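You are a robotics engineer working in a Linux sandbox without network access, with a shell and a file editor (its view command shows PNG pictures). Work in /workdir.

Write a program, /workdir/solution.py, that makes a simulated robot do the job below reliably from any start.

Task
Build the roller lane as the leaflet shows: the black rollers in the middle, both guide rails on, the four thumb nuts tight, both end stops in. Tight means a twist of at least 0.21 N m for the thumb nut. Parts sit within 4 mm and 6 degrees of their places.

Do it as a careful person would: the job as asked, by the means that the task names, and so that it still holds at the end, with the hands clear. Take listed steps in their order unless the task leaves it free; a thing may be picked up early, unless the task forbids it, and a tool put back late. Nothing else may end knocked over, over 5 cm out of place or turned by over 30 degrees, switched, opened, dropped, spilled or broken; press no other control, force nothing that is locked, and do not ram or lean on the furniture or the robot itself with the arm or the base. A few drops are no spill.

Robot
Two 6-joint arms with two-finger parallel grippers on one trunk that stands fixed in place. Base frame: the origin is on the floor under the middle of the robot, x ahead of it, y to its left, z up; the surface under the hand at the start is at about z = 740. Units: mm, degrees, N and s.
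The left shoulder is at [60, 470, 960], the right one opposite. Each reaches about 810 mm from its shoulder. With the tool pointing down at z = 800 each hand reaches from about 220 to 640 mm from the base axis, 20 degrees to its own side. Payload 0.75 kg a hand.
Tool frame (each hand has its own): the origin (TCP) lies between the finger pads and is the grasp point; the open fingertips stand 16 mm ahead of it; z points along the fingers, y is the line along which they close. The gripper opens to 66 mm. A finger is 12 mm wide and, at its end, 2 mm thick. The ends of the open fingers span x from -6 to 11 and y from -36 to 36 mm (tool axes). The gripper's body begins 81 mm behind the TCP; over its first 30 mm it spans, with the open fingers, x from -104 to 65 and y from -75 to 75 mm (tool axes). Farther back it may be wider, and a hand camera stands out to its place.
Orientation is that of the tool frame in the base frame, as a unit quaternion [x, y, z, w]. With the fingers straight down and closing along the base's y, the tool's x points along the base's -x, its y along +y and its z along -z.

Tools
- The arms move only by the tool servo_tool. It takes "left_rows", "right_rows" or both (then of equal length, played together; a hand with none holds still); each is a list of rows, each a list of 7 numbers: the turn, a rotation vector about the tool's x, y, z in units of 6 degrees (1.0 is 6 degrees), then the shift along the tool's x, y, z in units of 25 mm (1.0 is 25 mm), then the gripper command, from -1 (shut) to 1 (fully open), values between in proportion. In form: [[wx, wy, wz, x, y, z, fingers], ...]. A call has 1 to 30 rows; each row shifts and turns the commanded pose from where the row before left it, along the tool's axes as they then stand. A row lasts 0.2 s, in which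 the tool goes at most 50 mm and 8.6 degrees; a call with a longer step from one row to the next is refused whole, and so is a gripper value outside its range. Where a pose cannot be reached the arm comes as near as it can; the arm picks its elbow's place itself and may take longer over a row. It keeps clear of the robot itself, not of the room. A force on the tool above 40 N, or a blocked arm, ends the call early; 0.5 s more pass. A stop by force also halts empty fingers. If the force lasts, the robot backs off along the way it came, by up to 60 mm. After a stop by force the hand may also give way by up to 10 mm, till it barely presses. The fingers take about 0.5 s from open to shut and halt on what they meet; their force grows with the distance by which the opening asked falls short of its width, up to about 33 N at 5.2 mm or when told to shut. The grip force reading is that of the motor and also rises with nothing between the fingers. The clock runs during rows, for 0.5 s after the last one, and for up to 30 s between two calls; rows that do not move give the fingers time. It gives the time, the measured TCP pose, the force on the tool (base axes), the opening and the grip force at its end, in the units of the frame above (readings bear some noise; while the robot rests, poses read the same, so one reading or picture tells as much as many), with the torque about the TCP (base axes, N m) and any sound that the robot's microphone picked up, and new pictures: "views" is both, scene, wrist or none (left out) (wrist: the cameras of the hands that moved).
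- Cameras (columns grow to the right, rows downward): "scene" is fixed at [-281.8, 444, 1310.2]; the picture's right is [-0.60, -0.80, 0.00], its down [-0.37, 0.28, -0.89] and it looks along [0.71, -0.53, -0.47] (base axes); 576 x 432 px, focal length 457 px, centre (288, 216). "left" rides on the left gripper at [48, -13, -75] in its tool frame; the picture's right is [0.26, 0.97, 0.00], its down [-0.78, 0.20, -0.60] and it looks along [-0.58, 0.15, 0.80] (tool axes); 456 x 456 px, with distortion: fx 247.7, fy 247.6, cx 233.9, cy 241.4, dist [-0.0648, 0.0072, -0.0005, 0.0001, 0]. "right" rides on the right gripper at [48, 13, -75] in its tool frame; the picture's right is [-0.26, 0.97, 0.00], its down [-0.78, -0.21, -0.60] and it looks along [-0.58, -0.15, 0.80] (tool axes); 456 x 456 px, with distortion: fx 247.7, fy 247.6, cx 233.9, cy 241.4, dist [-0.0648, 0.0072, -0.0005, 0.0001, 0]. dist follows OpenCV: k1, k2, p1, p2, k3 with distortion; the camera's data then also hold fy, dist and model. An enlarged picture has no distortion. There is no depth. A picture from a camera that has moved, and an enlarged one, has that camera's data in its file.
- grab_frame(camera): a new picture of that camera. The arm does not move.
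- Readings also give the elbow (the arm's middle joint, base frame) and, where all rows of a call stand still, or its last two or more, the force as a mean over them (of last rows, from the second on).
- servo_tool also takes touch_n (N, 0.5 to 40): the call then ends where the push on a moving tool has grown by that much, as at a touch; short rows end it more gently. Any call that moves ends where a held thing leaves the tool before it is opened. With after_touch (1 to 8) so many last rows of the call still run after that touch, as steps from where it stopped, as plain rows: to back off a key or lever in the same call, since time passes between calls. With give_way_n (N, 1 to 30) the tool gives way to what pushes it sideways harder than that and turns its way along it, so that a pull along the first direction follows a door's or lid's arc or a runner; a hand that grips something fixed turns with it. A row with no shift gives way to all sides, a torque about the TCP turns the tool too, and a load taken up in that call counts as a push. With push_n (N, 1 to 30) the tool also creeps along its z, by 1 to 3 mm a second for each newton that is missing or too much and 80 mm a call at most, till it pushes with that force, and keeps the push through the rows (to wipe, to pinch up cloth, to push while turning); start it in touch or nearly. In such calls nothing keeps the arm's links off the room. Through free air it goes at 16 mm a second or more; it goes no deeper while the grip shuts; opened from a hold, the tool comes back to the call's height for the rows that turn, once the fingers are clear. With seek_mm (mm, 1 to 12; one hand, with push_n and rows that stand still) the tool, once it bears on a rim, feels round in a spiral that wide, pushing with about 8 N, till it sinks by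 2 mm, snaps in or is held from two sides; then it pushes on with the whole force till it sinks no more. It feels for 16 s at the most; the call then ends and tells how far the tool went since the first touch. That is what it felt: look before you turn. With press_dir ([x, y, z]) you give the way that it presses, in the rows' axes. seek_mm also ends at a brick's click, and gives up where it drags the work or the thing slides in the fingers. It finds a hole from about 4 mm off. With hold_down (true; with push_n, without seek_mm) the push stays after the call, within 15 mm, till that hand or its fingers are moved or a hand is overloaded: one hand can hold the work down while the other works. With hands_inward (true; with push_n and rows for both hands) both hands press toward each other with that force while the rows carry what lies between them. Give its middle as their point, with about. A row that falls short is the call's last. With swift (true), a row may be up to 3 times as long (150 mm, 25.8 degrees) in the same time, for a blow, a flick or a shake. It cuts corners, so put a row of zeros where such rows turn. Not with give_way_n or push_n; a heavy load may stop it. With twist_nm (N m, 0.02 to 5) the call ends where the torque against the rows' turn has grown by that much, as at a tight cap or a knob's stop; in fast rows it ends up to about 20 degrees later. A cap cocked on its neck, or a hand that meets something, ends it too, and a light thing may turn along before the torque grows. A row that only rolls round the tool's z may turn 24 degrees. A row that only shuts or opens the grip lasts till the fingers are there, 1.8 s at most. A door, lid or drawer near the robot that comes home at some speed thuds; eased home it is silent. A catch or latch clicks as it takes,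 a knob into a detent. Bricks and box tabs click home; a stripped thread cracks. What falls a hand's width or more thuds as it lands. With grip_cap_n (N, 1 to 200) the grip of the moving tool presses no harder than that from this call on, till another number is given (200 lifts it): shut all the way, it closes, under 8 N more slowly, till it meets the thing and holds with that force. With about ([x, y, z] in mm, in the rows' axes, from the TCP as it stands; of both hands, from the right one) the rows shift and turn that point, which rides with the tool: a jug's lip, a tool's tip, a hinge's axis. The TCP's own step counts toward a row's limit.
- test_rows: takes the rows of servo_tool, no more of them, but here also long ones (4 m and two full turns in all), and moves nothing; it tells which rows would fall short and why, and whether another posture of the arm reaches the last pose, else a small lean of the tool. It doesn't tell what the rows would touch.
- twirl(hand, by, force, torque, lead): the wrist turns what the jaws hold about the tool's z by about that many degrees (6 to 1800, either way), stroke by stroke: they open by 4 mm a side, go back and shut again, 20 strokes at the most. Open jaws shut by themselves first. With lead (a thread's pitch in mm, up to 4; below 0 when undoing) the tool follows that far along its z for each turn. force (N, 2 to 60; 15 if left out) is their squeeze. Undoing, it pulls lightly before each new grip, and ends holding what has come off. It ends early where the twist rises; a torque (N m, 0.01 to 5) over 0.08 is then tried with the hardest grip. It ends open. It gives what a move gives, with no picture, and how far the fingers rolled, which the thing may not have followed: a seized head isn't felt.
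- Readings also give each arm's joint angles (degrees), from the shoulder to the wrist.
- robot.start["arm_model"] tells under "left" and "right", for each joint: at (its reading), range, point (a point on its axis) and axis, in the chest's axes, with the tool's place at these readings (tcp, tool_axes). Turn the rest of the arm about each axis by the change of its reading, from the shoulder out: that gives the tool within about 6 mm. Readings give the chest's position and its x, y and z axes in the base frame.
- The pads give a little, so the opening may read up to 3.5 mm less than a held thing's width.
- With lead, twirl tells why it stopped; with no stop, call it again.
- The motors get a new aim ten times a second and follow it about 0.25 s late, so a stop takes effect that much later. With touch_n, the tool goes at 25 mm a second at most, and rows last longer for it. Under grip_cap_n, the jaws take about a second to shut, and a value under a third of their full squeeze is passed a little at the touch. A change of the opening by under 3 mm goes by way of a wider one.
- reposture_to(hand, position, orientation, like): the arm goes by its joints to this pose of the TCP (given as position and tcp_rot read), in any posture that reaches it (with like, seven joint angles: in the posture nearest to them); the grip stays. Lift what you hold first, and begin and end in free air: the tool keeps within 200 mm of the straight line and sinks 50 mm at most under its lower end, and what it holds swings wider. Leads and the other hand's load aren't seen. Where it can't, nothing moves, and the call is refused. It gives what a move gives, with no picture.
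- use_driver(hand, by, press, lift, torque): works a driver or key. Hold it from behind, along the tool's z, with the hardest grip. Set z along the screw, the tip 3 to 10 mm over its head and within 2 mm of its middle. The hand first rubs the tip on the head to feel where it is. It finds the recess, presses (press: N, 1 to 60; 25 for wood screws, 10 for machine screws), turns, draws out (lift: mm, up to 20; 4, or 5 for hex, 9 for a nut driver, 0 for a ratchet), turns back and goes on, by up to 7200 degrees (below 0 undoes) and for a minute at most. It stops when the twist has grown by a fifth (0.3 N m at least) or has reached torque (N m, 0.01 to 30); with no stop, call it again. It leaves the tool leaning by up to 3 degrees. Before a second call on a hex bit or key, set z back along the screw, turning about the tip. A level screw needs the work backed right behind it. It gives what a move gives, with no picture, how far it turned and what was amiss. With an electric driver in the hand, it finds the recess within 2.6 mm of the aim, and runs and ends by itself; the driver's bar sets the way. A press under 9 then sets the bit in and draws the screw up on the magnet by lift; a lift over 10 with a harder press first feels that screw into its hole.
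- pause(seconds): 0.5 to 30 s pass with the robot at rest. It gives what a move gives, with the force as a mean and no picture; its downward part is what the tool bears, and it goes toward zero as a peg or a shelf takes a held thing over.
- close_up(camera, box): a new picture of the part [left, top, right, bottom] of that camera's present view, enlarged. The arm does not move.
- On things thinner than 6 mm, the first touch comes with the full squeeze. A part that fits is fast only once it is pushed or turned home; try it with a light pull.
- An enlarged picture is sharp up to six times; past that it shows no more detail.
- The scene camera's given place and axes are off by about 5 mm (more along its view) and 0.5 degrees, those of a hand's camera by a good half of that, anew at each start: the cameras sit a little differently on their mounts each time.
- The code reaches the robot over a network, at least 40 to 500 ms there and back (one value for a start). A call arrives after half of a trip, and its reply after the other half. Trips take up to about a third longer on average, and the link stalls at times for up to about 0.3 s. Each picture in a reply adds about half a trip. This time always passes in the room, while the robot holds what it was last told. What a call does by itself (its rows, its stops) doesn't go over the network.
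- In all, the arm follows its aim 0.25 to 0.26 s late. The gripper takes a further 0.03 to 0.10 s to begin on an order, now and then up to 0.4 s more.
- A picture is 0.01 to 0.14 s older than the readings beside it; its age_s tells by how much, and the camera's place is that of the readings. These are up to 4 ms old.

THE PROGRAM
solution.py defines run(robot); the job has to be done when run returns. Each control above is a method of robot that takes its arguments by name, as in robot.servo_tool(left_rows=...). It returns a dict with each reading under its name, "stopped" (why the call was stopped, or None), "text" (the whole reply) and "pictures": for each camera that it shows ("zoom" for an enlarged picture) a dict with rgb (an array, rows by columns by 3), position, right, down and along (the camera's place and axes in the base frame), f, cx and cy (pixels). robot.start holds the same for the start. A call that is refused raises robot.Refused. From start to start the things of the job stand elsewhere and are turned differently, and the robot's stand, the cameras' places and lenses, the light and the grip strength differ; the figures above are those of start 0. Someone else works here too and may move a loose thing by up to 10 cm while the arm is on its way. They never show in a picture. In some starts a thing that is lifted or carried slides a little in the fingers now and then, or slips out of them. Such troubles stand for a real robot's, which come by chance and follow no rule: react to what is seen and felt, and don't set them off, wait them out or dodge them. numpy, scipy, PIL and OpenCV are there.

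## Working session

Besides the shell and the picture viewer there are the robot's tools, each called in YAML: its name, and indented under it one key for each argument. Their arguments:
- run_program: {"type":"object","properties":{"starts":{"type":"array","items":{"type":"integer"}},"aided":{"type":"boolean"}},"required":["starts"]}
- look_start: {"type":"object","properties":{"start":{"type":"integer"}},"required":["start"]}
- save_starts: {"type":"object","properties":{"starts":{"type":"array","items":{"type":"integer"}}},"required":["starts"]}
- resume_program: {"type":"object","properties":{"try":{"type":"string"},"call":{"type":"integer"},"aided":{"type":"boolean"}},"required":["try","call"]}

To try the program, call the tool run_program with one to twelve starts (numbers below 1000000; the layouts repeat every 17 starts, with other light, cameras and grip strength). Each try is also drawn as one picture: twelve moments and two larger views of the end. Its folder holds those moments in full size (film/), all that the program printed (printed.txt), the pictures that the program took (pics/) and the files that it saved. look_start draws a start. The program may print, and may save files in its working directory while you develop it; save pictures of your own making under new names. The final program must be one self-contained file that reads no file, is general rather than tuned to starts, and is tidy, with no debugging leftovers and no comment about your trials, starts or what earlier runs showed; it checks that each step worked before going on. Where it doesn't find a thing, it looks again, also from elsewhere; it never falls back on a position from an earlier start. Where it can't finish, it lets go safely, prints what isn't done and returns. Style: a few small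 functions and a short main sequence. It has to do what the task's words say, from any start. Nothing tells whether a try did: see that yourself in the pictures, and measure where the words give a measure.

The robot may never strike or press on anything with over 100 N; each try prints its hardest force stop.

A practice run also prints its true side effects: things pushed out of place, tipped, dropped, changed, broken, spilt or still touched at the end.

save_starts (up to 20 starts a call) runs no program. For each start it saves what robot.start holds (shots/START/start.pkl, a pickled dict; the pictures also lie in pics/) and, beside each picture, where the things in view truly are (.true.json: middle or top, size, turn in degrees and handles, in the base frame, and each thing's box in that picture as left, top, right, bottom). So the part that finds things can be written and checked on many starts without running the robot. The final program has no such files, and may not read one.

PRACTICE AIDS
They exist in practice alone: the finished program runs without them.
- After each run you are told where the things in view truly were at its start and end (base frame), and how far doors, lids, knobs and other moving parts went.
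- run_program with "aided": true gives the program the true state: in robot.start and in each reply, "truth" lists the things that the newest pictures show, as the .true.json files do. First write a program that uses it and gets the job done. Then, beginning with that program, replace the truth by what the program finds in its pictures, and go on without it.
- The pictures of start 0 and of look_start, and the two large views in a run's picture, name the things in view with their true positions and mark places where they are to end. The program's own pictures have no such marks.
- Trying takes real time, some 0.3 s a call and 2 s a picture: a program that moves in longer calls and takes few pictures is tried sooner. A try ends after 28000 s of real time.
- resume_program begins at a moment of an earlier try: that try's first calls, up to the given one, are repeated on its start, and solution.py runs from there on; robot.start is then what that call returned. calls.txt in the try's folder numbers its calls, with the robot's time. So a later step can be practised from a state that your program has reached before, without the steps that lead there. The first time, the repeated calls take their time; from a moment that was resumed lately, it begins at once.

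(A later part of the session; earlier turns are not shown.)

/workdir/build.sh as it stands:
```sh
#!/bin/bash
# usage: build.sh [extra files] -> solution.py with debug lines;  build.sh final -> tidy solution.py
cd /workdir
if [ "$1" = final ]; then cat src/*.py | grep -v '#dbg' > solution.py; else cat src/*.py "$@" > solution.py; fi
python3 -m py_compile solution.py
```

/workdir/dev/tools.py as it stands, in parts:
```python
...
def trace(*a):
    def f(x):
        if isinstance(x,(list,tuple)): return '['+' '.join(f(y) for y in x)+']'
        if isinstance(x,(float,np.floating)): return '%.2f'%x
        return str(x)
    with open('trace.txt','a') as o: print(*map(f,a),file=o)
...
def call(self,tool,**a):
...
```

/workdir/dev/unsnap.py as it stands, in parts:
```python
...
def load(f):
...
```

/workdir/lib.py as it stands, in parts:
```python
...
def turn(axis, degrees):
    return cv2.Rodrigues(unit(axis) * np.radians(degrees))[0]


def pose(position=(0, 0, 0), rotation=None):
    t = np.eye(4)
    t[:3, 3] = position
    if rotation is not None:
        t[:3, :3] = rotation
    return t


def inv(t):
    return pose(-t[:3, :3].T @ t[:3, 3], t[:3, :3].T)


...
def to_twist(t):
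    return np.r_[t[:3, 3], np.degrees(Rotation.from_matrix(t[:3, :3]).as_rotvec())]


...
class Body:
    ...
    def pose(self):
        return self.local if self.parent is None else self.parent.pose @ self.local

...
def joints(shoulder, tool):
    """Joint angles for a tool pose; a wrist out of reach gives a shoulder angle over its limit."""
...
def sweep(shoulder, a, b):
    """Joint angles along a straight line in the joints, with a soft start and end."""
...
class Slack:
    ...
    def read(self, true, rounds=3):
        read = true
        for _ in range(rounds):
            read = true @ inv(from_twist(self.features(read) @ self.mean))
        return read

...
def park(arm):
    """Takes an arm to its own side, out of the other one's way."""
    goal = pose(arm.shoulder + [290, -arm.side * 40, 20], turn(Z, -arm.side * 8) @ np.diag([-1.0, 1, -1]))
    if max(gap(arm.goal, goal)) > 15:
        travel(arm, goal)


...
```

```bash
cd /workdir; cat src/i_carry.py src/j_nut.py src/k_main.py; cat dev/tools.py dev/fake.py
```

```text
# ---------------------------------------------------------------- taking and placing

def holds(arm, part):
    return abs(arm.opening - KINDS[part.kind].thickness) < 4.5 and arm.opening > 1.5


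def slide(arm, goal, width=None, step=6.0):
    """Moves a tool along a straight line near things."""
    if arm.play(arm.line(goal, step), width):
        raise Trouble(f"the {arm.name} hand was stopped")


def let_go(arm):
    """Opens the fingers a little and draws them off."""
    arm.held, arm.trim = None, np.zeros(6)
    arm.set_fingers(min(arm.opening + 12, OPEN))
    slide(arm, shifted(arm.pose, 35 * way_out(arm.pose)))


def sight(arm, part):
    """Looks from close by whether a part, and what lies round it, still are where they were."""
    cell, believed, count = arm.cell, part.pose, len(arm.cell.parts)
    if part is arm.other.held:
        there = locate(cell, close_looks(arm, part), part, (3, .5, 3, 1.5, 4, 1))
    else:
        edges = confirm(cell, [cell.picture(arm)], [part] + [p for p in cell.on(None) if p is not part])
        show(edges, "pick")  #dbg
        trace("sight", part.kind, to_twist(inv(believed) @ part.pose), agreement(edges, part), error_of(cell, part))  #dbg
        there = len(cell.parts) == count
    if not there:
        raise Trouble("things are not where they were")


def take(move):
    """Grips a part, from the table or from the other hand, and lifts it."""
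    arm, part, kind = move.arm, move.part, KINDS[move.part.kind]
    tool = lambda up: shifted(part.pose @ move.first @ move.hold, up * way_out(part.pose @ move.first @ move.hold))
    if arm.other.held is not part:
        park(arm.other)
    arm.width = OPEN
    travel(arm, raised(arm, tool(0), 65) if raised(arm, tool(0), 65) is not None else tool(35))
    sight(arm, part)
    slide(arm, tool(28), kind.opening, 8)
    arm.settle(tool(28), 1.5)
    sight(arm, part)
    slide(arm, tool(4), step=5)
    arm.correct(arm.goal, [PAD])
    slide(arm, tool(0))
    arm.settle(tool(0))
    if np.linalg.norm(arm.miss(tool(0), [PAD])) > 4:
        raise Trouble(f"the fingers do not get down to the {part.kind}")
    arm.set_fingers(0)
    trace("gripped", part.kind, to_twist(inv(tool(0)) @ arm.pose), arm.opening)  #dbg
    if not holds(arm, part):
        arm.cell.forget(part)
        raise Trouble(f"the fingers missed the {part.kind}")
    up = tool(35) if part.kind in ("steel", "black") else shifted(tool(0), 35 * Z)
    slid = to_twist(move.hold @ inv(arm.pose) @ part.pose @ move.first) * [1, 0, 1, 0, 1, 0]
    part.local, part.parent, arm.held = inv(move.hold) @ from_twist(slid), arm.tool, part
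    if arm.other.held is part:
        let_go(arm.other)
        park(arm.other)
    else:
        slide(arm, up, step=5)


def wiggle(arm, points, radius):
    """Joint steps that take the points round a small circle, and swing a long part to and fro."""
    arms = apply(arm.pose, points)
    across = np.cross(Z, arms - arms.mean(0)) / max(np.ptp(arms, axis=0).max() / 2, 1)
    return [arm.steps(points, radius * (np.cos(a) * X + np.sin(a) * Y + np.sin(1.5 * a) * across), shoulder_cost=30)
            for a in np.arange(16) * np.pi / 4]


def lower(arm, seat, where, press=6.0):
    """Lowers the held part straight into a seat, feeling round where it rests on the rim. Tells whether it went in."""
    part = arm.held
    goal, points = where @ inv(part.local), apply(part.local, KINDS[part.kind].points)
    height = lambda: -arm.miss(goal, points)[:, 2].mean()
    level = (apply(arm.goal, points) - apply(goal, points))[:, 2].mean()
    lag, waits, stalls = 0.0, 0, 0
    while height() > seat.depth + 2.5 * (stalls > 0):
        before, off = height(), np.linalg.norm(arm.miss(goal, points)[:, :2], axis=1).max()
        free = before > seat.rim - 2.5
        arm.correct(shifted(goal, before * Z), points, .6 if free else .45, 0 if free else .8, shoulder_cost=15)
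        if before > seat.rim + 1.5:
            lag = min(before - level, lag + 1.5, 6)
        if seat.rim + 1 < before < seat.rim + 5 and off > (.8 if seat.kind in ("nut", "rail") else 1.4) and waits < 5:
            waits += 1
        else:
            level = max(level - 2.5, before - lag - press)
        q = arm.angles(shifted(goal, level * Z))
        path = [q + step for step in wiggle(arm, points, .7 + .3 * stalls)] if stalls else []
        if stalls > 7 or arm.play(path + [q]) or not holds(arm, part):
            return False
        pressing = before - lag - level > press - .5
        stalls = stalls + 1 if pressing and before - height() < .7 else 0
        trace("   down %.1f h %.1f lag %.1f stalls %d" % (level, height(), lag, stalls), arm.miss(goal, points)[:, :2].ravel())  #dbg
    return True


def misfit(part, where, seat):
    """How far a part is from sitting in a seat: sideways and in height (mm), and in tilt (degrees)."""
    points = KINDS[part.kind].points
    miss = min((apply(part.pose, points) - apply(where @ t, points) for _, t in FLIPS), key=np.linalg.norm)
    axis = 0 if part.kind in ("steel", "black") else 2
    tilt = np.degrees(np.arccos(min(abs(part.pose[:3, axis] @ where[:3, axis]), 1)))
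    return np.linalg.norm(miss[:, :2], axis=1).max(), miss[:, 2].max() - seat.depth, tilt


def place(move):
    """Sets the held part in its seat, lets go and looks whether it sits there."""
    arm, part, seat, cell = move.arm, move.part, move.seat, move.arm.cell
    home = cell.frame.pose @ seat.local
    where = home @ move.last
    hover = lambda: shifted(where, seat.hover * Z) @ inv(part.local)
    park(arm.other)
    travel(arm, hover())
    if seat.hover == 0:
        return
    look_at(arm.other, apply(shifted(where, seat.rim * Z), KINDS[part.kind].points) - 6 * X)
    if not locate(cell, close_looks(arm, part), part, (3, .5, 3, 1.5, 4, 1)):
        raise Trouble(f"the {part.kind} is not seen in the fingers")
    trace("in hand", error_of(cell, part))  #dbg
    if arm.strain(hover()) + arm.strain(where @ inv(part.local)) == np.inf:
        raise Trouble(f"the {part.kind} has slid in the fingers")
    slide(arm, hover())
    arm.settle(hover(), 1.5, apply(part.local, KINDS[part.kind].points))
    if not lower(arm, seat, where):
        raise Trouble(f"the {part.kind} does not go in")
    part.put(shifted(home, (seat.depth - 1) * Z) @ min((t for _, t in KINDS[part.kind].turns), key=lambda t: gap(t, move.last)[1]), None, part.cov)
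    let_go(arm)
    if not locate(cell, close_looks(arm, part), part, (1.5, 1.5, 3, 2, 2, .7)):
        cell.forget(part)
        raise Trouble(f"the {part.kind} did not stay where it was put")
    sideways, high, tilt = misfit(part, home, seat)
    trace("PLACED", seat.name, sideways, high, tilt, error_of(cell, part))  #dbg
    if seat.name != "table":
        if sideways > 3.2 or high > 2 or tilt > 5:
            raise Trouble(f"the {part.kind} does not sit right")
        part.put(part.pose, cell.frame, part.cov)
    if seat in SEATS:
        cell.built[seat] = part


def carry_out(move):
    trace("MOVE", move.arm.name, move.part.kind, move.part.position, "->", move.seat.name, move.seat.local[:3, 3], "cost", move.cost, "grip", move.hold[0, 3], np.degrees(np.arcsin(move.hold[0, 2])), "tilt", np.degrees(np.arccos(move.last[2, 2])), "call", move.arm.cell.n)  #dbg
    if move.arm.held is not move.part:
        take(move)
    place(move)


def put_aside(cell, part):
    """Brings a part to the handiest free place."""
    best = Move()
    for spare in spare_seats(cell, part):
        best = min(best, cheapest(cell, [part], spare, best.cost))
    if best.arm is None:
        raise Trouble(f"there is no place to leave the {part.kind}")
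    carry_out(best)


# ---------------------------------------------------------------- turning a nut

TIGHT = .21


class Wrench:
    """A hand that turns a nut on its stud, stroke by stroke, by orbiting round it."""

    def __init__(self, arm, home, hold):
        self.arm, self.home, self.hold = arm, home, hold
        self.first, self.length = self.widest_arc()

    def pose(self, height, angle):
        return shifted(self.home, height * Z) @ pose(rotation=turn(Z, angle)) @ self.hold

    def widest_arc(self, step=5):
        """The first angle and the length of the best stroke."""
        arm, costs = self.arm, []
        nuts = [p for p in arm.cell.parts if gap(p.pose, self.home)[0] < 20]
        obstacles = arm.cell.obstacles(arm, nuts, with_other=False)
        for angle in range(0, 360, step):
            low, high = self.pose(0, angle), self.pose(14, angle)
            cost = max(arm.strain(low), arm.strain(high))
            costs.append(cost if cost < 1.2 and arm.clearance(low, obstacles, KINDS["nut"].opening) > 1 else np.inf)
        for count in range(130 // step, 3, -1):
            sums = sum(np.roll(costs, k) for k in range(count + 1))
            if sums.min() < np.inf:
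                return step * int(sums.argmin()), step * count
        return 0, 0

    def stroke(self, height, length):
        """Grips the nut, turns it clockwise, lets go and swings back. Returns the twist that it met."""
        arm, first = self.arm, self.first - (self.length - length) / 2
        angles = np.linspace(first, first - length, int(length / 7.5) + 2)
        path = [arm.angles(self.pose(max(height - PITCH * (first - a) / 360, 0), a)) for a in angles]
        start = self.pose(max(height - PITCH * length / 360, 0), first)
        if np.linalg.norm(arm.miss(self.pose(height, first), [PAD])) > 2.2 or gap(arm.goal, start)[1] > 3:
            slide(arm, self.pose(height, first), KINDS["nut"].opening)
            arm.settle(self.pose(height, first), 2.2, tries=4)
        stopped = arm.play(path[:1] * 3 + path[1:], 0)
        gripped, twist = arm.opening, arm.torque[2]
        trace("   stroke h %.1f len %d op %.1f twist %.2f lag %.1f" % (height, length, gripped, twist, to_twist(self.pose(height, first - length) @ inv(arm.pose))[5]), arm.miss(self.pose(height, first - length), [PAD])[0])  #dbg
        if stopped or abs(gripped - KINDS["nut"].thickness) > 4.5:
            raise Trouble("the fingers lost the nut")
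        if arm.play(path[-1:] * 3 + path[-2:0:-1] + [arm.angles(start)], KINDS["nut"].opening):
            raise Trouble("the fingers caught on the nut")
        arm.correct(start, [PAD], .5, shoulder_cost=2.5)
        return twist


def nut_height(arm, nut, home):
    """Looks how high a nut is above its seat."""
    if not locate(arm.cell, close_looks(arm, nut, helped=False), nut, (.3, .3, 2, .3, .3, .1)):
        raise Trouble("the nut is not seen on its stud")
    height = nut.position[2] - home[2, 3]
    trace("HEIGHT", height, error_of(arm.cell, nut))  #dbg
    nut.put(shifted(home, max(height, 0) * Z), nut.parent, nut.cov)
    return max(height, 0)


def tighten(cell, seat):
    """Runs a nut down its stud, and goes on in short strokes till it resists with the twist that is asked for."""
    nut, home = cell.built[seat], cell.frame.pose @ seat.local
    options = [(Wrench(arm, home, hold), cost) for arm in cell.arms for cost, hold in KINDS["nut"].grips]
    wrench = max(options, key=lambda o: o[0].length - 15 * o[1])[0]
    if not wrench.length:
        raise Trouble(f"no hand can turn the {seat.name}")
    arm, height = wrench.arm, nut.position[2] - home[2, 3]
    trace("WRENCH", arm.name, wrench.first, wrench.length, np.degrees(np.arcsin(wrench.hold[0, 2])), "call", cell.n)  #dbg
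    park(arm.other)
    arm.width = KINDS["nut"].opening
    travel(arm, wrench.pose(height + 22, wrench.first))
    arm.settle(wrench.pose(height + 22, wrench.first), 2)
    height, idle = nut_height(arm, nut, home), 0
    while height > 1:
        count = int(np.clip((height - .5) / PITCH, .4, 1.5) * 360 / wrench.length) or 1
        for k in range(count):
            wrench.stroke(height - PITCH * k * wrench.length / 360, wrench.length)
        nut.put(shifted(nut.pose, -PITCH * count * wrench.length / 360 * Z), nut.parent, nut.cov)
        before, height = height, nut_height(arm, nut, home)
        idle += before - height < .15
        if idle > 3:
            raise Trouble(f"the {seat.name} does not go down")
    for k in range(20):
        wrench.stroke(max(height - PITCH * k * 30 / 360, 0), min(30, wrench.length))
    nut_height(arm, nut, home)
    let_go(arm)
    cell.tight.add(seat)


# ---------------------------------------------------------------- the job

def recover(cell):
    """Draws the hands away from the work, and finds again what was lost."""
    for arm in cell.arms:
        if arm.held and not holds(arm, arm.held):
            cell.forget(arm.held)
            arm.held = None
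        if arm.clearance(arm.pose, cell.obstacles(arm), load=arm.held) < 12:
            if arm.held:
                arm.play(arm.line(shifted(arm.pose, 40 * Z), 5))
            else:
                let_go(arm)
    if cell.missing():
        survey(cell)


def insist(cell, step, *arguments, tries=5):
    """Does a step, recovering and trying again where it goes wrong."""
    for attempt in range(tries):
        try:
            if attempt:
                recover(cell)
            return step(cell, *arguments)
        except Trouble as trouble:
            trace("TROUBLE", trouble, "call", cell.n)  #dbg
            if attempt == tries - 1:
                raise


def clear_frame(cell):
    """Takes out of the frame what the rollers would cover."""
    for part in cell.on(None):
        if (np.abs(apply(inv(cell.frame.pose), part.position)[:2]) < (BAR_X, SLOT_Y - 10)).all():
            put_aside(cell, part)


def fill(cell, seat):
    for _ in range(4):
        if seat not in cell.built:
            carry_out(plan(cell, seat))
    if seat not in cell.built:
        raise Trouble(f"the {seat.name} does not get to its place")


def withdraw(cell):
    """Puts down what the hands still hold, and takes them clear."""
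    for arm in cell.arms:
        if arm.held:
            put_aside(cell, arm.held)
    for arm in cell.arms:
        park(arm)


def build(cell):
    find_station(cell)
    sort_rollers(cell)
    insist(cell, survey)
    insist(cell, clear_frame)
    for seat in SEATS:
        insist(cell, fill, seat)
        if seat in NUT_SEATS:
            insist(cell, tighten, seat)


def run(robot):
    cell = Cell(robot)
    for stage in (build, lambda cell: insist(cell, withdraw)):
        try:
            stage(cell)
        except Trouble as trouble:
            print("Stopped:", trouble)
    undone = [seat.name for seat in SEATS if seat not in cell.built or (seat in NUT_SEATS and seat not in cell.tight)]
    print("Not done: " + ", ".join(undone) if undone else "The roller lane is built.")

import pickle, time, os
np.set_printoptions(precision=2, suppress=True, linewidth=170)
LOG=[]
def dump(): pickle.dump(LOG,open('log.pkl','wb'))
def down(yaw=0,lean=(0,0)):
    return Rotation.from_rotvec(np.radians([lean[1],-lean[0],0])).as_matrix()@turn(Z,yaw)@np.diag([-1.,1,-1])
def draw(e,scale=1.0,text=None):
    im=cv2.resize(e.picture.raw.astype(np.uint8),None,fx=scale,fy=scale,interpolation=cv2.INTER_CUBIC)
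    err=e.error() if hasattr(e,'found') else np.zeros(len(e.pixels)); q=getattr(e,'quality',np.ones(len(err)))
    for p,r,w in zip(e.pixels,err,q):
        c=(0,255,0) if w>.3 and abs(r)<1 else (255,160,0) if w>.3 else (255,0,255)
        cv2.circle(im,tuple(np.round(((p+.5)*scale-.5)*8).astype(int)),8,c,-1,cv2.LINE_AA,3)
    if text: cv2.putText(im,text,(3,14),0,.45,(0,255,255),1,cv2.LINE_AA)
    return im
def sheet(ims,name,cols=4):
    h=max(i.shape[0] for i in ims); w=max(i.shape[1] for i in ims)
    W=np.zeros((h*((len(ims)+cols-1)//cols),w*cols,3),np.uint8)
    for j,i in enumerate(ims): W[j//cols*h:j//cols*h+i.shape[0],j%cols*w:j%cols*w+i.shape[1]]=i
    cv2.imwrite(name,W[:,:,::-1])
def campose(c):
    R=np.c_[c['right'],c['down'],c['along']]; u,_,v=np.linalg.svd(R); return pose(c['position'],u@v)

SHEET=[]; NOW=[0]
def show(edges,tag):
    for e in edges: SHEET.append(cv2.resize(draw(e,text=tag+' %.2f %d'%agreement([e])+' #%d'%NOW[0]),None,fx=1,fy=1))
def trace(*a):
    def f(x):
        if isinstance(x,(list,tuple)): return '['+' '.join(f(y) for y in x)+']'
        if isinstance(x,(float,np.floating)): return '%.2f'%x
        return str(x)
    with open('trace.txt','a') as o: print(*map(f,a),file=o)
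def truth_of(cell,name,near):
    name={'steel':'roller','black':'roller'}.get(name,name)
    T=[t for t in getattr(cell,'last_truth',[]) if name in t['name']]
    if not T: return None
    t=min(T,key=lambda t:np.linalg.norm(np.array(t['centre'])-near)); return t['centre'],t['yaw'],t.get('tilt')
_call=Cell.call
def call(self,tool,**a):
    r=_call(self,tool,**a); self.n=NOW[0]=getattr(self,'n',0)+1
    if r.get('truth') and r.get('pictures'):
        if getattr(self,'truth_n',-9)!=self.n-1: self.last_truth=[]
        self.last_truth=self.last_truth+r['truth']; self.truth_n=self.n
    self.last=r
    if 'left_position' in r:
        LOG.append(dict(n=self.n,tool=tool,t=r.get('t'),stopped=r.get('stopped'),args={k:v for k,v in a.items() if 'rows' not in k},
            **{x.name:dict(rows=len(a.get(x.name+'_rows',[])),c=joints(x.shoulder,x.command),q=x.q.copy(),qi=joints(x.shoulder,x.read),target=x.target.copy(),F=x.force.copy(),M=x.torque.copy(),
               held=x.held.kind if x.held else None,op=x.opening,width=x.width,pose=x.pose.copy(),shoulder=x.shoulder) for x in self.arms}))
    if r.get('stopped'): trace('   STOP',self.n,tool,r['stopped'])
    if 'sound' in r.get('text',''): trace('   SOUND',self.n,[l for l in r['text'].split('\n') if 'sound' in l])
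    return r
Cell.call=call
def save_sheets():
    for k,i in enumerate(SHEET): cv2.imwrite(f'ov_{k:03d}.jpg',i[:,:,::-1],[cv2.IMWRITE_JPEG_QUALITY,88])
Cell.n=0
def error_of(cell,part):
    """estimate minus truth of the part's centre, lane offset removed"""
    if not getattr(cell,'last_truth',None): return ''
    c=apply(part.pose,{'rail':[0,0,18],'stop':[0,0,41.5],'nut':[0,0,9.4]}.get(part.kind,[0,0,0]))
    T=cell.robot.start['truth']; R=[t for t in T if 'roller' in t['name']]
    r1=min(R,key=lambda t:t['centre'][0])['centre']; C=np.array([r1[0]+167,r1[1]-335,740.])
    c=apply(inv(cell.frame.pose),c)+C; t=truth_of(cell,part.kind,c)
    return '' if t is None else ['err',c-t[0],'true',np.array(t[0])-C,t[1],t[2]]
def report(cell):
    for p in cell.on(None): trace('   know',p.kind,apply(inv(cell.frame.pose),p.position),to_twist(p.pose)[3:],error_of(cell,p))
_run=run
def run(robot):
    t=time.process_time()
    try: _run(robot)
    except Exception:
        import traceback; trace('CRASH',traceback.format_exc()); print('CRASH')
    finally: dump(); trace('END calls',NOW[0],'cpu',time.process_time()-t); save_sheets()

def state_of(cell):
    names={id(cell.frame):'frame',id(cell.left.tool):'left',id(cell.right.tool):'right'}
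    return dict(frame=cell.frame.local.copy(),scene=(cell.scene_camera.local.copy(),cell.scene_camera.cov),
        arms={a.name:dict(tool=a.tool.local.copy(),cov=a.tool.cov.copy(),camera=a.camera.local.copy(),opening=a.opening,q=a.q.copy(),read=a.read.copy(),mean=a.slack.mean.copy(),scov=a.slack.cov.copy(),held=cell.parts.index(a.held) if a.held in cell.parts else None) for a in cell.arms},
        parts=[(p.kind,p.local.copy(),names.get(id(p.parent)),p.cov) for p in cell.parts],built={s.name:cell.parts.index(p) for s,p in cell.built.items()})
def snap(cell,pictures,part,tag,**more):
    who=lambda p:'scene' if p.camera is cell.scene_camera else 'left' if p.camera is cell.left.camera else 'right'
    pics=[dict(who=who(p),png=cv2.imencode('.png',p.raw.astype(np.uint8))[1],f=p.scale[0],fy=p.scale[1],cx=p.centre[0]+PIXEL_MIDDLE,cy=p.centre[1]+PIXEL_MIDDLE,dist=p.dist) for p in pictures]
    T=cell.robot.start.get('truth')
    pickle.dump(dict(state=state_of(cell),pics=pics,part=cell.parts.index(part) if part in cell.parts else None,truth=getattr(cell,'last_truth',None),start_truth=T,**more),open('snap_%04d_%s.pkl'%(cell.n,tag),'wb'))
_locate=locate
def locate(cell,pictures,part,doubt,*a,**k):
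    snap(cell,pictures,part,'locate',doubt=doubt); return _locate(cell,pictures,part,doubt,*a,**k)
_confirm=confirm
def confirm(cell,pictures,parts,*a,**k):
    snap(cell,pictures,parts[0] if parts else None,'confirm',parts=[cell.parts.index(p) for p in parts]); return _confirm(cell,pictures,parts,*a,**k)
# kinematic stand-in robot, for catching plain errors before a real run
import sys,pickle,json,numpy as np,importlib.util,os
os.environ['OMP_NUM_THREADS']='1'
spec=importlib.util.spec_from_file_location('sol','/workdir/solution.py'); S=importlib.util.module_from_spec(spec); spec.loader.exec_module(S)
S.FRICTION[:]=0; S.SAG[:]=0; S.holds=lambda *a:True
def find_station(cell):
    truth=cell.robot.start['truth']; pose,turn,Z=S.pose,S.turn,S.Z
    r1=min((t for t in truth if 'roller' in t['name']),key=lambda t:t['centre'][0])['centre']
    cell.frame.local=pose([r1[0]+167,r1[1]-335,740.])
    for t in truth:
        c=np.array(t['centre']); R=turn(Z,t['yaw']); n=t['name']
        if 'roller' in n: k,T=('steel' if 'steel' in n else 'black'),pose(c,turn(Z,90))
        elif 'rail' in n: k,T='rail',pose(c-[0,0,18],R)
        elif 'stop' in n: k,T='stop',pose(c-[0,0,41],turn(Z,90))
        elif 'nut' in n: k,T='nut',pose(c-[0,0,9],R)
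        else: continue
        cell.add(k,T,None if k in ('nut','rail') else cell.frame)
    for a in cell.arms: S.park(a)
    for arm in cell.arms:
        S.look_at(arm, S.apply(cell.frame.pose, [[0, arm.side * 110, 60]]), 330,65); S.park(arm)
S.find_station=find_station; S.sort_rollers=lambda c:None
S.confirm=lambda *a:[]; S.locate=lambda *a:True; S.sight=lambda *a:None; S.show=lambda *a:None; S.error_of=lambda *a:''
def stroke(w,h,l,**k):
    arm=w.arm; S.slide(arm,w.pose(h,w.first)); w.n=getattr(w,'n',0)+1; return .1 if h>0 else .5
S.Wrench.stroke=stroke
class Fake:
    class Refused(Exception): pass
    def __init__(s,n):
        s.start=pickle.load(open(f'/workdir/shots/{n}/start.pkl','rb')); T={}
        for c in ('scene','left','right'):
            for t in json.load(open(f'/workdir/shots/{n}/pics/000_{c}.true.json'))['things']: T[(t['name'],tuple(t['centre']))]=t
        s.start['truth']=list(T.values()); s.n=0
        s.T={h:S.pose(s.start[h+'_position'],S.Rotation.from_quat(s.start[h+'_tcp_rot']).as_matrix()) for h in('left','right')}; s.op={'left':66,'right':66}
    def reply(s):
        r={'stopped':None,'text':''}; s.n+=1
        for h,sg in(('left',1),('right',-1)):
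            q=S.joints(np.array([60,470.*sg,960]),s.T[h])*[-sg,1,1,-sg,1,-sg]; held=getattr(CELL[0],h).held if CELL else None
            r.update({h+'_position':s.T[h][:3,3].copy(),h+'_tcp_rot':S.Rotation.from_matrix(s.T[h][:3,:3]).as_quat(),h+'_joint angles':np.insert(q,2,0),h+'_opening':max(s.op[h],S.KINDS[held.kind].thickness if held else 0),h+'_wrist_force':[0,0,0],h+'_ft_torque':[0,0,0],h+'_finger_force':0})
        return r
    def servo_tool(s,**a):
        for h in('left','right'):
            R=a.get(h+'_rows',[]); assert len(R)<=30
            for r in R:
                assert np.linalg.norm(r[:3])*6<=8.6 and np.linalg.norm(r[3:6])*25<=50,r
                s.T[h]=s.T[h]@S.from_twist(np.r_[np.array(r[3:6])*25,np.array(r[:3])*6]); s.op[h]=33*(r[6]+1)
        return s.reply()
    def twirl(s,**a): return s.reply()
    pause=twirl
    def grab_frame(s,camera,**a):
        d=dict(s.start['pictures'][camera]); return {'stopped':None,'text':'','pictures':{camera:d,'zoom':d}}
    close_up=grab_frame
CELL=[]; init=S.Cell.__init__
def i2(s,r): CELL.clear(); init(s,r); CELL.append(s)
S.Cell.__init__=i2
if __name__=='__main__':
    for n in sys.argv[1:]:
        os.makedirs(f'/tmp/fake/{n}',exist_ok=True); os.chdir(f'/tmp/fake/{n}'); open('trace.txt','w')
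        f=Fake(int(n)); print(n,end=' '); S.run(f); sys.stdout.flush()
```

```bash
cd /workdir; ls runs | tail -8; ls runs/018_start12 | grep -v -e ov_ -e snap_ ; head -5 runs/018_start12/calls.txt | cut -c1-300; sed -n 300,312p runs/018_start12/calls.txt | cut -c1-220; cat dev/ed.py dev/unsnap.py dev/t_loc.py dev/t_all.py dev/x_band.py
```

```text
018_start0
018_start12
018_start13
018_start8
019_start0
019_start12
019_start4
019_start8
calls.txt
film
film.png
log.pkl
pics
printed.txt
solution.py
trace.txt
1 7.6 s servo_tool
2 11.6 s servo_tool
3 11.8 s grab_frame
4 19.1 s servo_tool
5 20.4 s servo_tool
300 516.6 s servo_tool
301 517.5 s servo_tool
302 518.4 s servo_tool
303 519.2 s servo_tool
304 520.1 s servo_tool
305 521.0 s servo_tool
306 521.9 s servo_tool
307 522.9 s servo_tool
308 523.8 s servo_tool
309 524.6 s servo_tool
310 525.7 s servo_tool
311 527.6 s servo_tool
312 527.7 s grab_frame
import os
def sub(p,a,b):
    p='/workdir/src/'+[f for f in sorted(os.listdir('/workdir/src')) if f.startswith(p)][0]
    s=open(p).read(); assert s.count(a)==1,(p,a,s.count(a)); open(p,'w').write(s.replace(a,b))
import sys,pickle,os; os.environ['OMP_NUM_THREADS']='1'; sys.path.insert(0,'/workdir')
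import numpy as np,cv2,lib as S
S.trace=lambda *a:None
class Stub:
    start=pickle.load(open('/workdir/shots/0/start.pkl','rb'))
def load(f):
    d=pickle.load(open(f,'rb')); st=d['state']; r=Stub(); r.start=dict(Stub.start,truth=d['start_truth']); cell=S.Cell(r); cell.last_truth=d['truth']
    cell.frame.local=st['frame']; cell.scene_camera.local,cell.scene_camera.cov=st['scene']
    par={'frame':cell.frame,'left':cell.left.tool,'right':cell.right.tool,None:None}
    for k,l,p,c in st['parts']: cell.parts.append(S.Body(S.SHAPES[k],l,par[p],c,k))
    for a in cell.arms:
        s=st['arms'][a.name]; a.tool.local,a.tool.cov,a.camera.local,a.opening,a.q,a.read=s['tool'],s['cov'],s['camera'],s['opening'],s['q'],s['read']
        a.slack.mean,a.slack.cov,a.slack.at=s['mean'],s['scov'],s['read']; a.held=None if s['held'] is None else cell.parts[s['held']]; a.target=a.aim=a.q; a.width=a.opening
        for side,fg in zip((-1,1),a.fingers): fg.local=S.pose([0,side*a.opening/2,0])
        a.limbs.solids=S.limb_solids(a.shoulder,a.q)
    cell.built={s:cell.parts[st['built'][s.name]] for s in S.SEATS if s.name in st['built']}
    cams={'scene':cell.scene_camera,'left':cell.left.camera,'right':cell.right.camera}
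    pics=[S.Picture(dict(p,rgb=cv2.imdecode(p['png'],1)),cams[p['who']]) for p in d['pics']]
    return cell,pics,(None if d['part'] is None else cell.parts[d['part']]),d
from unsnap import *
import time
ims=[]
for f in sys.argv[1:]:
    cell,pics,part,d=load('/workdir/runs/'+f); S.SHEET.clear(); b=part.pose; t=time.time()
    ok=S.locate(cell,pics,part,d['doubt']) if 'doubt' in d else S.confirm(cell,pics,[part])
    e=[S.Edges(p,[x for x in cell.bodies() if x is not p.camera.parent],[cell.frame,part]+cell.left.fingers+cell.right.fingers) for p in pics]
    for x in e: x.match(2.5)
    print(f,bool(ok),S.to_twist(S.inv(b)@part.pose),[np.round(S.agreement([x],part),2) for x in e],S.error_of(cell,part),'%.1fs'%(time.time()-t))
    ims+=[S.draw(x) for x in e]
S.sheet(ims,'/tmp/m.png',3)
from unsnap import *
import time,glob
kinds=sys.argv[1].split(',')
for f in sorted(sum((glob.glob('/workdir/runs/'+g) for g in sys.argv[2:]),[])):
    cell,pics,part,d=load(f)
    if part is None or part.kind not in kinds or ('parts' in d and len(pics)>1): continue
    S.SHEET.clear(); b=part.pose; t=time.time()
    ok=S.locate(cell,pics,part,d['doubt']) if 'doubt' in d else (S.confirm(cell,pics,[part]) and part in cell.parts)
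    e=[S.Edges(p,[x for x in cell.bodies() if x is not p.camera.parent],[part]) for p in pics]
    for x in e: x.match(2.5)
    er=S.error_of(cell,part)
    print(f[14:].replace('_start','s').replace('/snap','')[:-8],part.kind,'held' if part.parent in (cell.left.tool,cell.right.tool) else '    ',int(bool(ok)),S.to_twist(S.inv(b)@part.pose).round(1),'%.2f/%d'%S.agreement(e,part),er[1] if er else '','%.0fs'%(time.time()-t),flush=True)
BAND=[]
def raw(arm,c,n=4):
    start=joints(arm.shoulder,arm.command); rows=[]
    for k in range(n):
        T=links(arm.shoulder,start+(c-start)*(k+1)/n)[0]; v=to_twist(inv(arm.command)@T); arm.command=T
        rows.append(np.r_[v[3:]/6,v[:3]/25,np.clip(arm.width/33-1,-1,1)].tolist())
    r=arm.cell.call('servo_tool',**{arm.name+'_rows':rows})
    if r['stopped']: arm.command=arm.read
    return r['stopped']
def sweeps(arm):
    for hor,az,tilt,z in ((330,30,0,900),(450,10,0,900),(540,50,0,910),(620,40,25,900),(680,45,45,900),(560,60,10,960)):
        R=turn(Z,-arm.side*az)@turn(Y,-tilt)@np.diag([-1.,1,-1])
        T=pose(arm.shoulder*[1,1,0]+turn(Z,-arm.side*az)@[hor,0,z],R)
        try: travel(arm,T)
        except Trouble as t: trace('skip',hor,t); continue
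        q=arm.target.copy(); bias=np.array([0,-2. if arm.held else -.8,0,0,0,0])
        for s in (-1,1,-1,1):
            st=raw(arm,q+bias+s*np.array([1,3,1.5,1.5,1.5,1.5]))
            BAND.append(dict(arm=arm.name,held=arm.held.kind if arm.held else None,s=s,c=joints(arm.shoulder,arm.command),C=arm.command.copy(),q=arm.q.copy(),qi=joints(arm.shoulder,arm.read),F=arm.force,stopped=st,shoulder=arm.shoulder,hor=hor))
        arm.aim=arm.target=arm.q
    park(arm)
def build(cell):
    for a in cell.arms: a.command=pose(a.read[:3,3],np.diag([-1.,1,-1]))
    try:
        find_station(cell); sort_rollers(cell)
        sweeps(cell.left); sweeps(cell.right)
        kind='steel' if cell.frame.position[0]<520 else 'black'
        part=min((p for p in cell.parts if p.kind==kind),key=lambda p:p.position[0])
        take(choose(cell.left,part,Seat('x',kind,pose([0,112.5,100]))))
        sweeps(cell.left)
    finally: pickle.dump(BAND,open('band.pkl','wb'))
def withdraw(cell): pass
```

```bash
cd /workdir; cat > dev/x_self.py <<'E'
def build(cell):
    L,R=cell.left,cell.right
    def say(tag,r):
        trace('==',tag,[k for k in r if not k.startswith(('left_','right_'))]); trace('\n'.join(l[:260] for l in r['text'].split('\n') if not l.startswith(('left_','right_','chest'))))
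    def off(a): trace('   off',a.name,to_twist(inv(a.command)@a.read),a.read[:3,3])
    def go(a,T,tag,test=True):
        keep=a.command,a.aim,a.target,a.way
        rows=[r for q in sweep(a.shoulder,a.target,joints(a.shoulder,T)) for r in a.rows(q,a.width)]
        if test: say('test '+tag,cell.robot.test_rows(**{a.name+'_rows':rows[:30]}))
        for k in range(0,len(rows),30): r=cell.call('servo_tool',**{a.name+'_rows':rows[k:k+30]})
        say('move '+tag,r); off(a)
    D=np.diag([-1.,1,-1])
    park(L); park(R)
    # handover poses, axis along y
    for half in (60,30,15):
        for a in (L,R):
            go(a,pose([330,a.side*half,900],turn(Z,-90*a.side)@turn(Y,-40)@D),'meet %d %s'%(half,a.name),half<60)
    for a in (L,R):
        go(a,pose([330,a.side*80,960],turn(Z,-90*a.side)@turn(Y,-40)@D),'apart',False)
    park(L); park(R)
    go(L,pose([130,20,960],D),'trunk')
    go(L,pose([330,200,960],D),'back')
    r=cell.call('reposture_to',hand='left',position=L.read[:3,3].tolist(),orientation=Rotation.from_matrix(L.read[:3,:3]).as_quat().tolist(),like=cell.last['left_joint angles']); say('repost',r); L.command=L.read; L.target=L.aim=L.q; off(L)
    go(L,pose([330,250,960],D),'after')
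    rows=[[0,0,0,-1.6,0,0,1]]*10
    say('far',cell.robot.test_rows(left_rows=rows)); r=cell.call('servo_tool',left_rows=rows); say('far',r); L.command=L.command@pose([-400,0,0]); off(L)
    r=cell.call('servo_tool',left_rows=[[0,0,0,1.6,0,0,1]]*10); say('return',r); L.command=L.command@pose([400,0,0]); off(L)
def withdraw(cell): pass
E
./build.sh dev/tools.py dev/x_self.py
```

```text
(no output)
```

run_program:
  starts: [0]
  aided: true

```text
start 0: the program ran to its end; ended at 54 s after 26 calls; force stops 0; side effects: none; picture: runs/020_start0/film.png
truly, at the start (base frame, mm): short steel roller middle [328.0, 285.0, 771.0], turned -180.0 degrees; short rubber roller middle [484.0, 285.0, 771.0], turned -180.0 degrees; short rubber roller middle [562.0, 285.0, 771.0], turned -180.0 degrees; short steel roller middle [406.0, 285.0, 771.0], turned -180.0 degrees; guide rail middle [264.0, -154.0, 758.0], turned -90.0 degrees; guide rail middle [347.0, -10.0, 758.0], turned -93.0 degrees; end stop middle [502.0, -390.0, 786.0], turned 0.0 degrees; end stop middle [558.0, -390.0, 786.0], turned 0.0 degrees; thumb nut middle [350.0, -248.0, 749.0], turned 61.0 degrees; thumb nut middle [345.0, -313.0, 755.0], turned -93.0 degrees; thumb nut middle [347.0, -362.0, 755.0], turned -176.0 degrees; thumb nut middle [289.0, -458.0, 749.0], turned -155.0 degrees
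truly, at the end (base frame, mm): short steel roller middle [328.0, 285.0, 771.0], turned -180.0 degrees; short rubber roller middle [484.0, 285.0, 771.0], turned -180.0 degrees; short rubber roller middle [562.0, 285.0, 771.0], turned -180.0 degrees; short steel roller middle [406.0, 285.0, 771.0], turned -180.0 degrees; guide rail middle [264.0, -154.0, 758.0], turned -90.0 degrees; guide rail middle [347.0, -10.0, 758.0], turned -93.0 degrees; end stop middle [502.0, -390.0, 786.0], turned 0.0 degrees; end stop middle [558.0, -390.0, 786.0], turned 0.0 degrees; thumb nut middle [350.0, -248.0, 749.0], turned 61.0 degrees; thumb nut middle [345.0, -313.0, 755.0], turned -93.0 degrees; thumb nut middle [347.0, -362.0, 755.0], turned -176.0 degrees; thumb nut middle [289.0, -458.0, 749.0], turned -155.0 degrees
Not done: steel roller 1, black roller 2, black roller 3, steel roller 4, far guide rail, near guide rail, far right thumb nut, near right thumb nut, far left thumb nut, near left thumb nut, left end stop, right end stop
```

```bash
cd /workdir; cut -c1-330 runs/020_start0/trace.txt | head -120
```

```text
travel left 15 0.00 [ 0.45 -0.69  0.02 -0.8  -0.02  0.45]
travel right 14 0.00 [-0.35 -0.79  0.32  0.6  -0.52 -0.35]
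== move meet 60 left [stopped text t left joints allow a turn about the tool's z of chest position chest axes truth pictures]
t: 12.6
left joints allow a turn about the tool's z of: [90.0, -250.0]
   off left [-1.83  0.32 -3.36  0.03 -0.08  0.15] [330.4  60.6 901.5]
== move meet 60 right [stopped text t right joints allow a turn about the tool's z of chest position chest axes truth pictures]
t: 17.7
right joints allow a turn about the tool's z of: [260.0, -90.0]
   off right [ 0.02  0.97 -3.2   0.01 -0.12 -0.1 ] [329.2 -62.5 899.7]
== test meet 30 left [stopped text every row is in reach truth pictures]
every row is in reach
== move meet 30 left [stopped text t left joints allow a turn about the tool's z of chest position chest axes truth pictures]
t: 19.2
left joints allow a turn about the tool's z of: [100.0, -250.0]
   off left [ 0.91 -0.36 -4.24  0.11 -0.21  0.28] [329.7  33.4 900.2]
== test meet 30 right [stopped text every row is in reach truth pictures]
every row is in reach
== move meet 30 right [stopped text t right joints allow a turn about the tool's z of chest position chest axes truth pictures]
t: 20.8
right joints allow a turn about the tool's z of: [250.0, -100.0]
   off right [-0.5   1.54 -3.03 -0.2  -0.35 -0.28] [328.7 -32.1 899.7]
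== test meet 15 left [stopped text every row is in reach truth pictures]
every row is in reach
== move meet 15 left [stopped text t left joints allow a turn about the tool's z of chest position chest axes truth pictures]
t: 22.1
left joints allow a turn about the tool's z of: [100.0, -250.0]
   off left [-0.01 -0.24 -4.66  0.08 -0.22  0.2 ] [329.8  17.9 901.1]
== test meet 15 right [stopped text every row is in reach truth pictures]
every row is in reach
== move meet 15 right [stopped text t right joints allow a turn about the tool's z of chest position chest axes truth pictures]
t: 23.4
right joints allow a turn about the tool's z of: [250.0, -100.0]
   off right [ 0.31  0.65 -2.15 -0.1  -0.22 -0.23] [329.6 -17.1 898.5]
== move apart [stopped text t left joints allow a turn about the tool's z of chest position chest axes truth pictures]
t: 25.3
left joints allow a turn about the tool's z of: [100.0, -240.0]
   off left [ 0.74  0.77  5.83  0.47  0.5  -0.17] [329.8  79.1 966.1]
== move apart [stopped text t right joints allow a turn about the tool's z of chest position chest axes truth pictures]
t: 27.1
right joints allow a turn about the tool's z of: [250.0, -100.0]
   off right [ 4.64 -1.61  7.92 -0.61  0.24  0.31] [331.  -81.4 961.4]
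travel left 20 0.00 [ 0.45 -0.99  0.42 -1.4  -0.52  1.05]
travel right 20 0.00 [-0.35 -0.69  0.42  0.6  -0.92 -0.45]
== test trunk [stopped text every row is in reach truth pictures]
every row is in reach
== move trunk [stopped text t left joints allow a turn about the tool's z of chest position chest axes truth pictures]
t: 42.4
left joints allow a turn about the tool's z of: [250.0, -90.0]
   off left [-0.61  5.17 -3.7  -0.07 -0.6  -0.04] [129.4  25.1 961.2]
== test back [stopped text every row is in reach truth pictures]
every row is in reach
== move back [stopped text t left joints allow a turn about the tool's z of chest position chest axes truth pictures]
t: 45.7
left joints allow a turn about the tool's z of: [220.0, -130.0]
   off left [-0.88 -2.04  5.03 -0.58  0.77  0.21] [330.1 199.1 963.9]
== repost [stopped text t chest position chest axes truth pictures]
t: 46.6
   off left [0. 0. 0. 0. 0. 0.] [330.1 199.7 963.3]
== test after [stopped text every row is in reach truth pictures]
every row is in reach
== move after [stopped text t left joints allow a turn about the tool's z of chest position chest axes truth pictures]
t: 48.1
left joints allow a turn about the tool's z of: [210.0, -130.0]
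   off left [ 0.23 -3.05 10.5  -0.92  1.58 -0.13] [328.9 247.9 957.4]
== far [stopped text left hand would fall short truth pictures]
left hand would fall short: row 7, 8, 9, 10 (row 7: the arm is stretched; short by 19.0 mm and 0.0 degrees; no clear posture reaches the last pose from here)
== far [stopped text t left hand out of reach, approached as far as the arm can left joints allow a turn about the tool's z of chest position chest axes truth pictures]
t: 50.4
left hand out of reach, approached as far as the arm can: row 7 (row 7: the arm is stretched; short by 19.0 mm and 0.0 degrees)
left joints allow a turn about the tool's z of: [190.0, -150.0]
   off left [140.22  -0.21   8.04  -0.12   0.89  -0.25] [588.8 250.8 965.4]
== return [stopped text t left joints allow a turn about the tool's z of chest position chest axes truth pictures]
t: 53.4
left joints allow a turn about the tool's z of: [230.0, -110.0]
   off left [135.58   2.57   6.67  -0.92   0.77  -0.24] [193.5 253.6 958.2]
END calls 18 cpu 1.27
```

```bash
cd /workdir; cat > /tmp/a.py <<'E'
import pickle,numpy as np
np.set_printoptions(precision=2,suppress=True,linewidth=170)
for r in ('018_start12','018_start13','019_start0'):
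    L=pickle.load(open(f'runs/{r}/log.pkl','rb'))
    for a in('left','right'):
        d=np.array([l[a]['q']-l[a]['qi'] for l in L]); print(r,a,np.median(d,0),np.percentile(np.abs(d),95,axis=0),np.abs(d).max(0))
E
python3 /tmp/a.py; cp solution.py lib.py; cd dev; python3 t_all.py nut '018_start12/snap*locate*' '018_start13/snap*locate*' 2>&1 | tail -20
```

```text
018_start12 left [ 0.    0.13 -0.19  0.    0.08  0.05] [0.07 0.26 0.45 0.21 0.26 0.28] [0.11 1.05 2.04 0.66 0.71 0.77]
018_start12 right [-0.02  0.09 -0.12 -0.01  0.03 -0.06] [0.09 0.16 0.22 0.15 0.17 0.18] [0.15 0.22 0.37 0.23 0.27 0.26]
018_start13 left [ 0.01  0.13 -0.16 -0.02  0.07  0.05] [0.08 0.22 0.36 0.18 0.27 0.19] [0.11 0.27 0.49 0.24 0.36 0.3 ]
018_start13 right [ 0.    0.11 -0.14 -0.05  0.04  0.  ] [0.07 0.2  0.33 0.24 0.22 0.21] [0.1  0.24 0.39 0.27 0.33 0.31]
019_start0 left [-0.01  0.1  -0.11  0.01  0.04  0.03] [0.07 0.16 0.23 0.12 0.2  0.12] [0.09 0.22 0.27 0.17 0.23 0.2 ]
019_start0 right [-0.02  0.08 -0.11 -0.05  0.05 -0.03] [0.09 0.16 0.19 0.13 0.18 0.13] [0.11 0.18 0.28 0.21 0.23 0.34]
018s12_0040_lo nut held 0 [0. 0. 0. 0. 0. 0.] 0.17/157 [-1.41 -0.42 -0.96] 10s
018s12_0320_lo nut held 1 [ 1.8  0.6  0.1 -0.5 -3.   0.2] 0.98/45 [ 0.32  0.12 -0.85] 3s
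018s12_0339_lo nut held 1 [  5.3   0.7  -0.7   5.2 -15.1   0.8] 0.55/151 [-0.22 -0.13 -0.77] 13s
018s12_0345_lo nut held 0 [-0. -0. -0.  0. -0.  0.] 0.14/135 [-2.16 -0.36  0.33] 13s
018s12_0351_lo nut held 0 [-0. -0. -0.  0. -0. -0.] 0.17/138 [-2.49 -0.47  0.88] 13s
018s12_0357_lo nut held 1 [  4.8   0.8  -0.4   2.9 -16.8  -1.9] 0.58/152 [-0.63 -0.15 -0.22] 13s
018s12_0364_lo nut held 0 [ 0.  0.  0. -0.  0. -0.] 0.03/152 [-0.1  -0.34 -0.61] 15s
018s12_0373_lo nut held 0 [ 0.  0.  0. -0.  0.  0.] 0.02/133 [ 0.47 -0.82 -0.53] 13s
018s13_0043_lo nut held 1 [-1.1 -0.8  0.1 -0.3  0.   0.5] 0.83/110 [-0.09  0.11  0.48] 3s
018s13_0062_lo nut      1 [-0.3  1.9  0.5  0.7  0.6  0. ] 0.78/189 [-0.21  0.19  0.92] 2s
```

```bash
cd /workdir/dev; python3 t_loc.py 018_start12/snap_0040_locate.pkl 018_start12/snap_0320_locate.pkl 018_start12/snap_0339_locate.pkl; grep -n -A12 "MOVE right nut" ../runs/018_start12/trace.txt | cut -c1-200 | head -40
```

```text
018_start12/snap_0040_locate.pkl False [0. 0. 0. 0. 0. 0.] [array([ 0.33, 51.  ]), array([ 0.08, 39.  ]), array([ 0.09, 69.  ])] ['err', array([-1.41, -0.42, -0.96]), 'true', array([   1., -204.,   35.]), 141.0, 0] 10.3s
018_start12/snap_0320_locate.pkl True [ 1.82  0.65  0.11 -0.48 -2.95  0.15] [array([ 0.98, 44.  ]), array([0., 0.]), array([0., 0.])] ['err', array([ 0.32,  0.12, -0.85]), 'true', array([-151., -234.,   93.]), -140.0, 56] 3.1s
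018_start12/snap_0339_locate.pkl True [  5.3    0.74  -0.74   5.18 -15.13   0.85] [array([ 0.72, 58.  ]), array([ 0.6, 35. ]), array([ 0.32, 60.  ])] ['err', array([-0.22, -0.13, -0.77]), 'true', array([  95., -151.,  105.]), -133.0, 21] 11.6s
44:MOVE right nut [457.91 -40.52 740.67] -> table [   0. -205.    0.] cost 1.34 grip -0.17 15.00 tilt 0.00 call 21
45-travel left 21 0.00 [-0.1  -0.68  0.06 -0.3  -0.46 -0.01]
46-travel right 14 0.00 [ 0.03 -0.33  0.29  0.11 -0.05 -0.07]
47-sight nut [-0.85  0.1  -0.38  0.04  0.    0.17] [0.95 62] [err [-0.87  0.31  0.68] true [ 16. -27.   9.] -153.00 0]
48-sight nut [0.39 0.37 0.08 0.1  0.03 0.07] [0.88 73] [err [-0.7  -0.19  0.76] true [ 16. -27.   9.] -153.00 0]
49-gripped nut [-0.7   2.6  -2.98 -0.07 -0.14 -0.3 ] 26.80
50-travel right 18 0.00 [-0.05 -0.42 -0.18  0.5   0.2  -0.42]
51-travel left 20 0.00 [ 0.17 -0.05  0.49  0.59 -0.23 -0.38]
52-locate nut [ 0.06  1.06  1.06 -0.13 -0.62 -0.  ] [[0.82 50] [0.21 39] [0.22 55]]
53-  hunted [-1.19  0.15 -6.75  0.77 29.29  0.81] [[0.28 32] [0.24 33] [0.13 60]]
54-  hunted [-0.3   0.07 -6.94  2.   27.49  0.1 ] [[0.23 35] [0.21 33] [0.03 62]]
55-TROUBLE the nut is not seen in the fingers call 40
56-MOVE left steel [276.24 321.91 771.  ] -> steel roller 1 [   0.  -112.5   54.5] cost 0.75 grip 5.00 -15.00 tilt 32.00 call 40
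--
252:MOVE right nut [ 127.63 -201.95 1118.78] -> far right thumb nut [  90. -150.   64.] cost 0.00 grip -0.37 15.22 tilt 0.00 call 314
253-travel left 23 0.00 [ 0.18 -0.87 -0.01 -0.65 -0.55  0.63]
254-travel right 20 0.00 [-20.17 -23.09  61.09  66.86  -0.35 -59.3 ]
255-travel left 26 0.00 [ 0.14  0.02  0.39 -0.13  0.2   0.29]
256-locate nut [ 1.4   0.68  0.37 -0.59 -1.91  0.14] [[0.98 42] [0.00 0] [0.00 0]]
257-in hand [err [ 0.28 -0.06 -0.54] true [-151. -234.   93.] -140.00 56]
258-   STOP 327 servo_tool stopped in row 5 (right hand): the arm was blocked (hand on something outside); the commanded pose is now the measured one
259-   down 70.4 h 159.9 lag 0.5 stalls 0 [ 113.28 -100.25]
260-   down 151.9 h 247.3 lag 2.0 stalls 1 [15.4 52.1]
261-   down 237.8 h 11.6 lag 3.5 stalls 0 [-20.37 -14.4 ]
262-   down 235.3 h 11.1 lag 3.5 stalls 0 [-14.81 -11.97]
263-   STOP 332 servo_tool stopped in row 2 (right hand): the force on the tool passed its limit at 46 N (the readings are from after the stop); the commanded pose is now the measured one
264-TROUBLE the nut does not go in call 332
265:MOVE right nut [ 543.08 -152.39  855.2 ] -> far right thumb nut [  90. -150.   64.] cost 0.00 grip -0.20 13.23 tilt 0.00 call 333
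266-travel left 26 0.00 [ 1.1  -1.94  0.31 -1.73 -0.65  1.45]
267-travel right 5 0.00 [-0.27 -0.43  0.91 -0.1  -1.18 -0.14]
268-travel left 23 0.00 [ 0.31 -1.58  1.06 -0.47 -0.14  0.21]
269-locate nut [ 2.13  0.24  0.54  0.18 -2.46 -0.03] [[0.64 55] [0.35 26] [0.19 59]]
270-  hunted [ 2.16  0.32  0.29  1.94 -0.51  4.59] [[0.61 49] [0.40 25] [0.15 55]]
271-  hunted [  9.34   0.06   1.14 -10.05 -37.39  14.52] [[0.83 77] [0.22 37] [0.14 63]]
272-TROUBLE the nut is not seen in the fingers call 339
273:MOVE right nut [ 535.23 -164.06  835.91] -> far right thumb nut [  90. -150.   64.] cost 0.00 grip 0.21 13.28 tilt 0.00 call 339
274-travel left 23 0.00 [ 1.32 -1.92  0.35 -1.92 -0.51  1.8 ]
275-travel right 3 0.00 [-0.17  0.06  0.22 -0.09 -0.78 -0.15]
276-travel left 23 0.00 [ 0.31 -1.47  0.65  0.05  0.15 -0.42]
277-locate nut [ 1.86  0.06  0.65 -0.06 -2.65 -0.06] [[0.67 57] [0.38 26] [0.22 59]]
```

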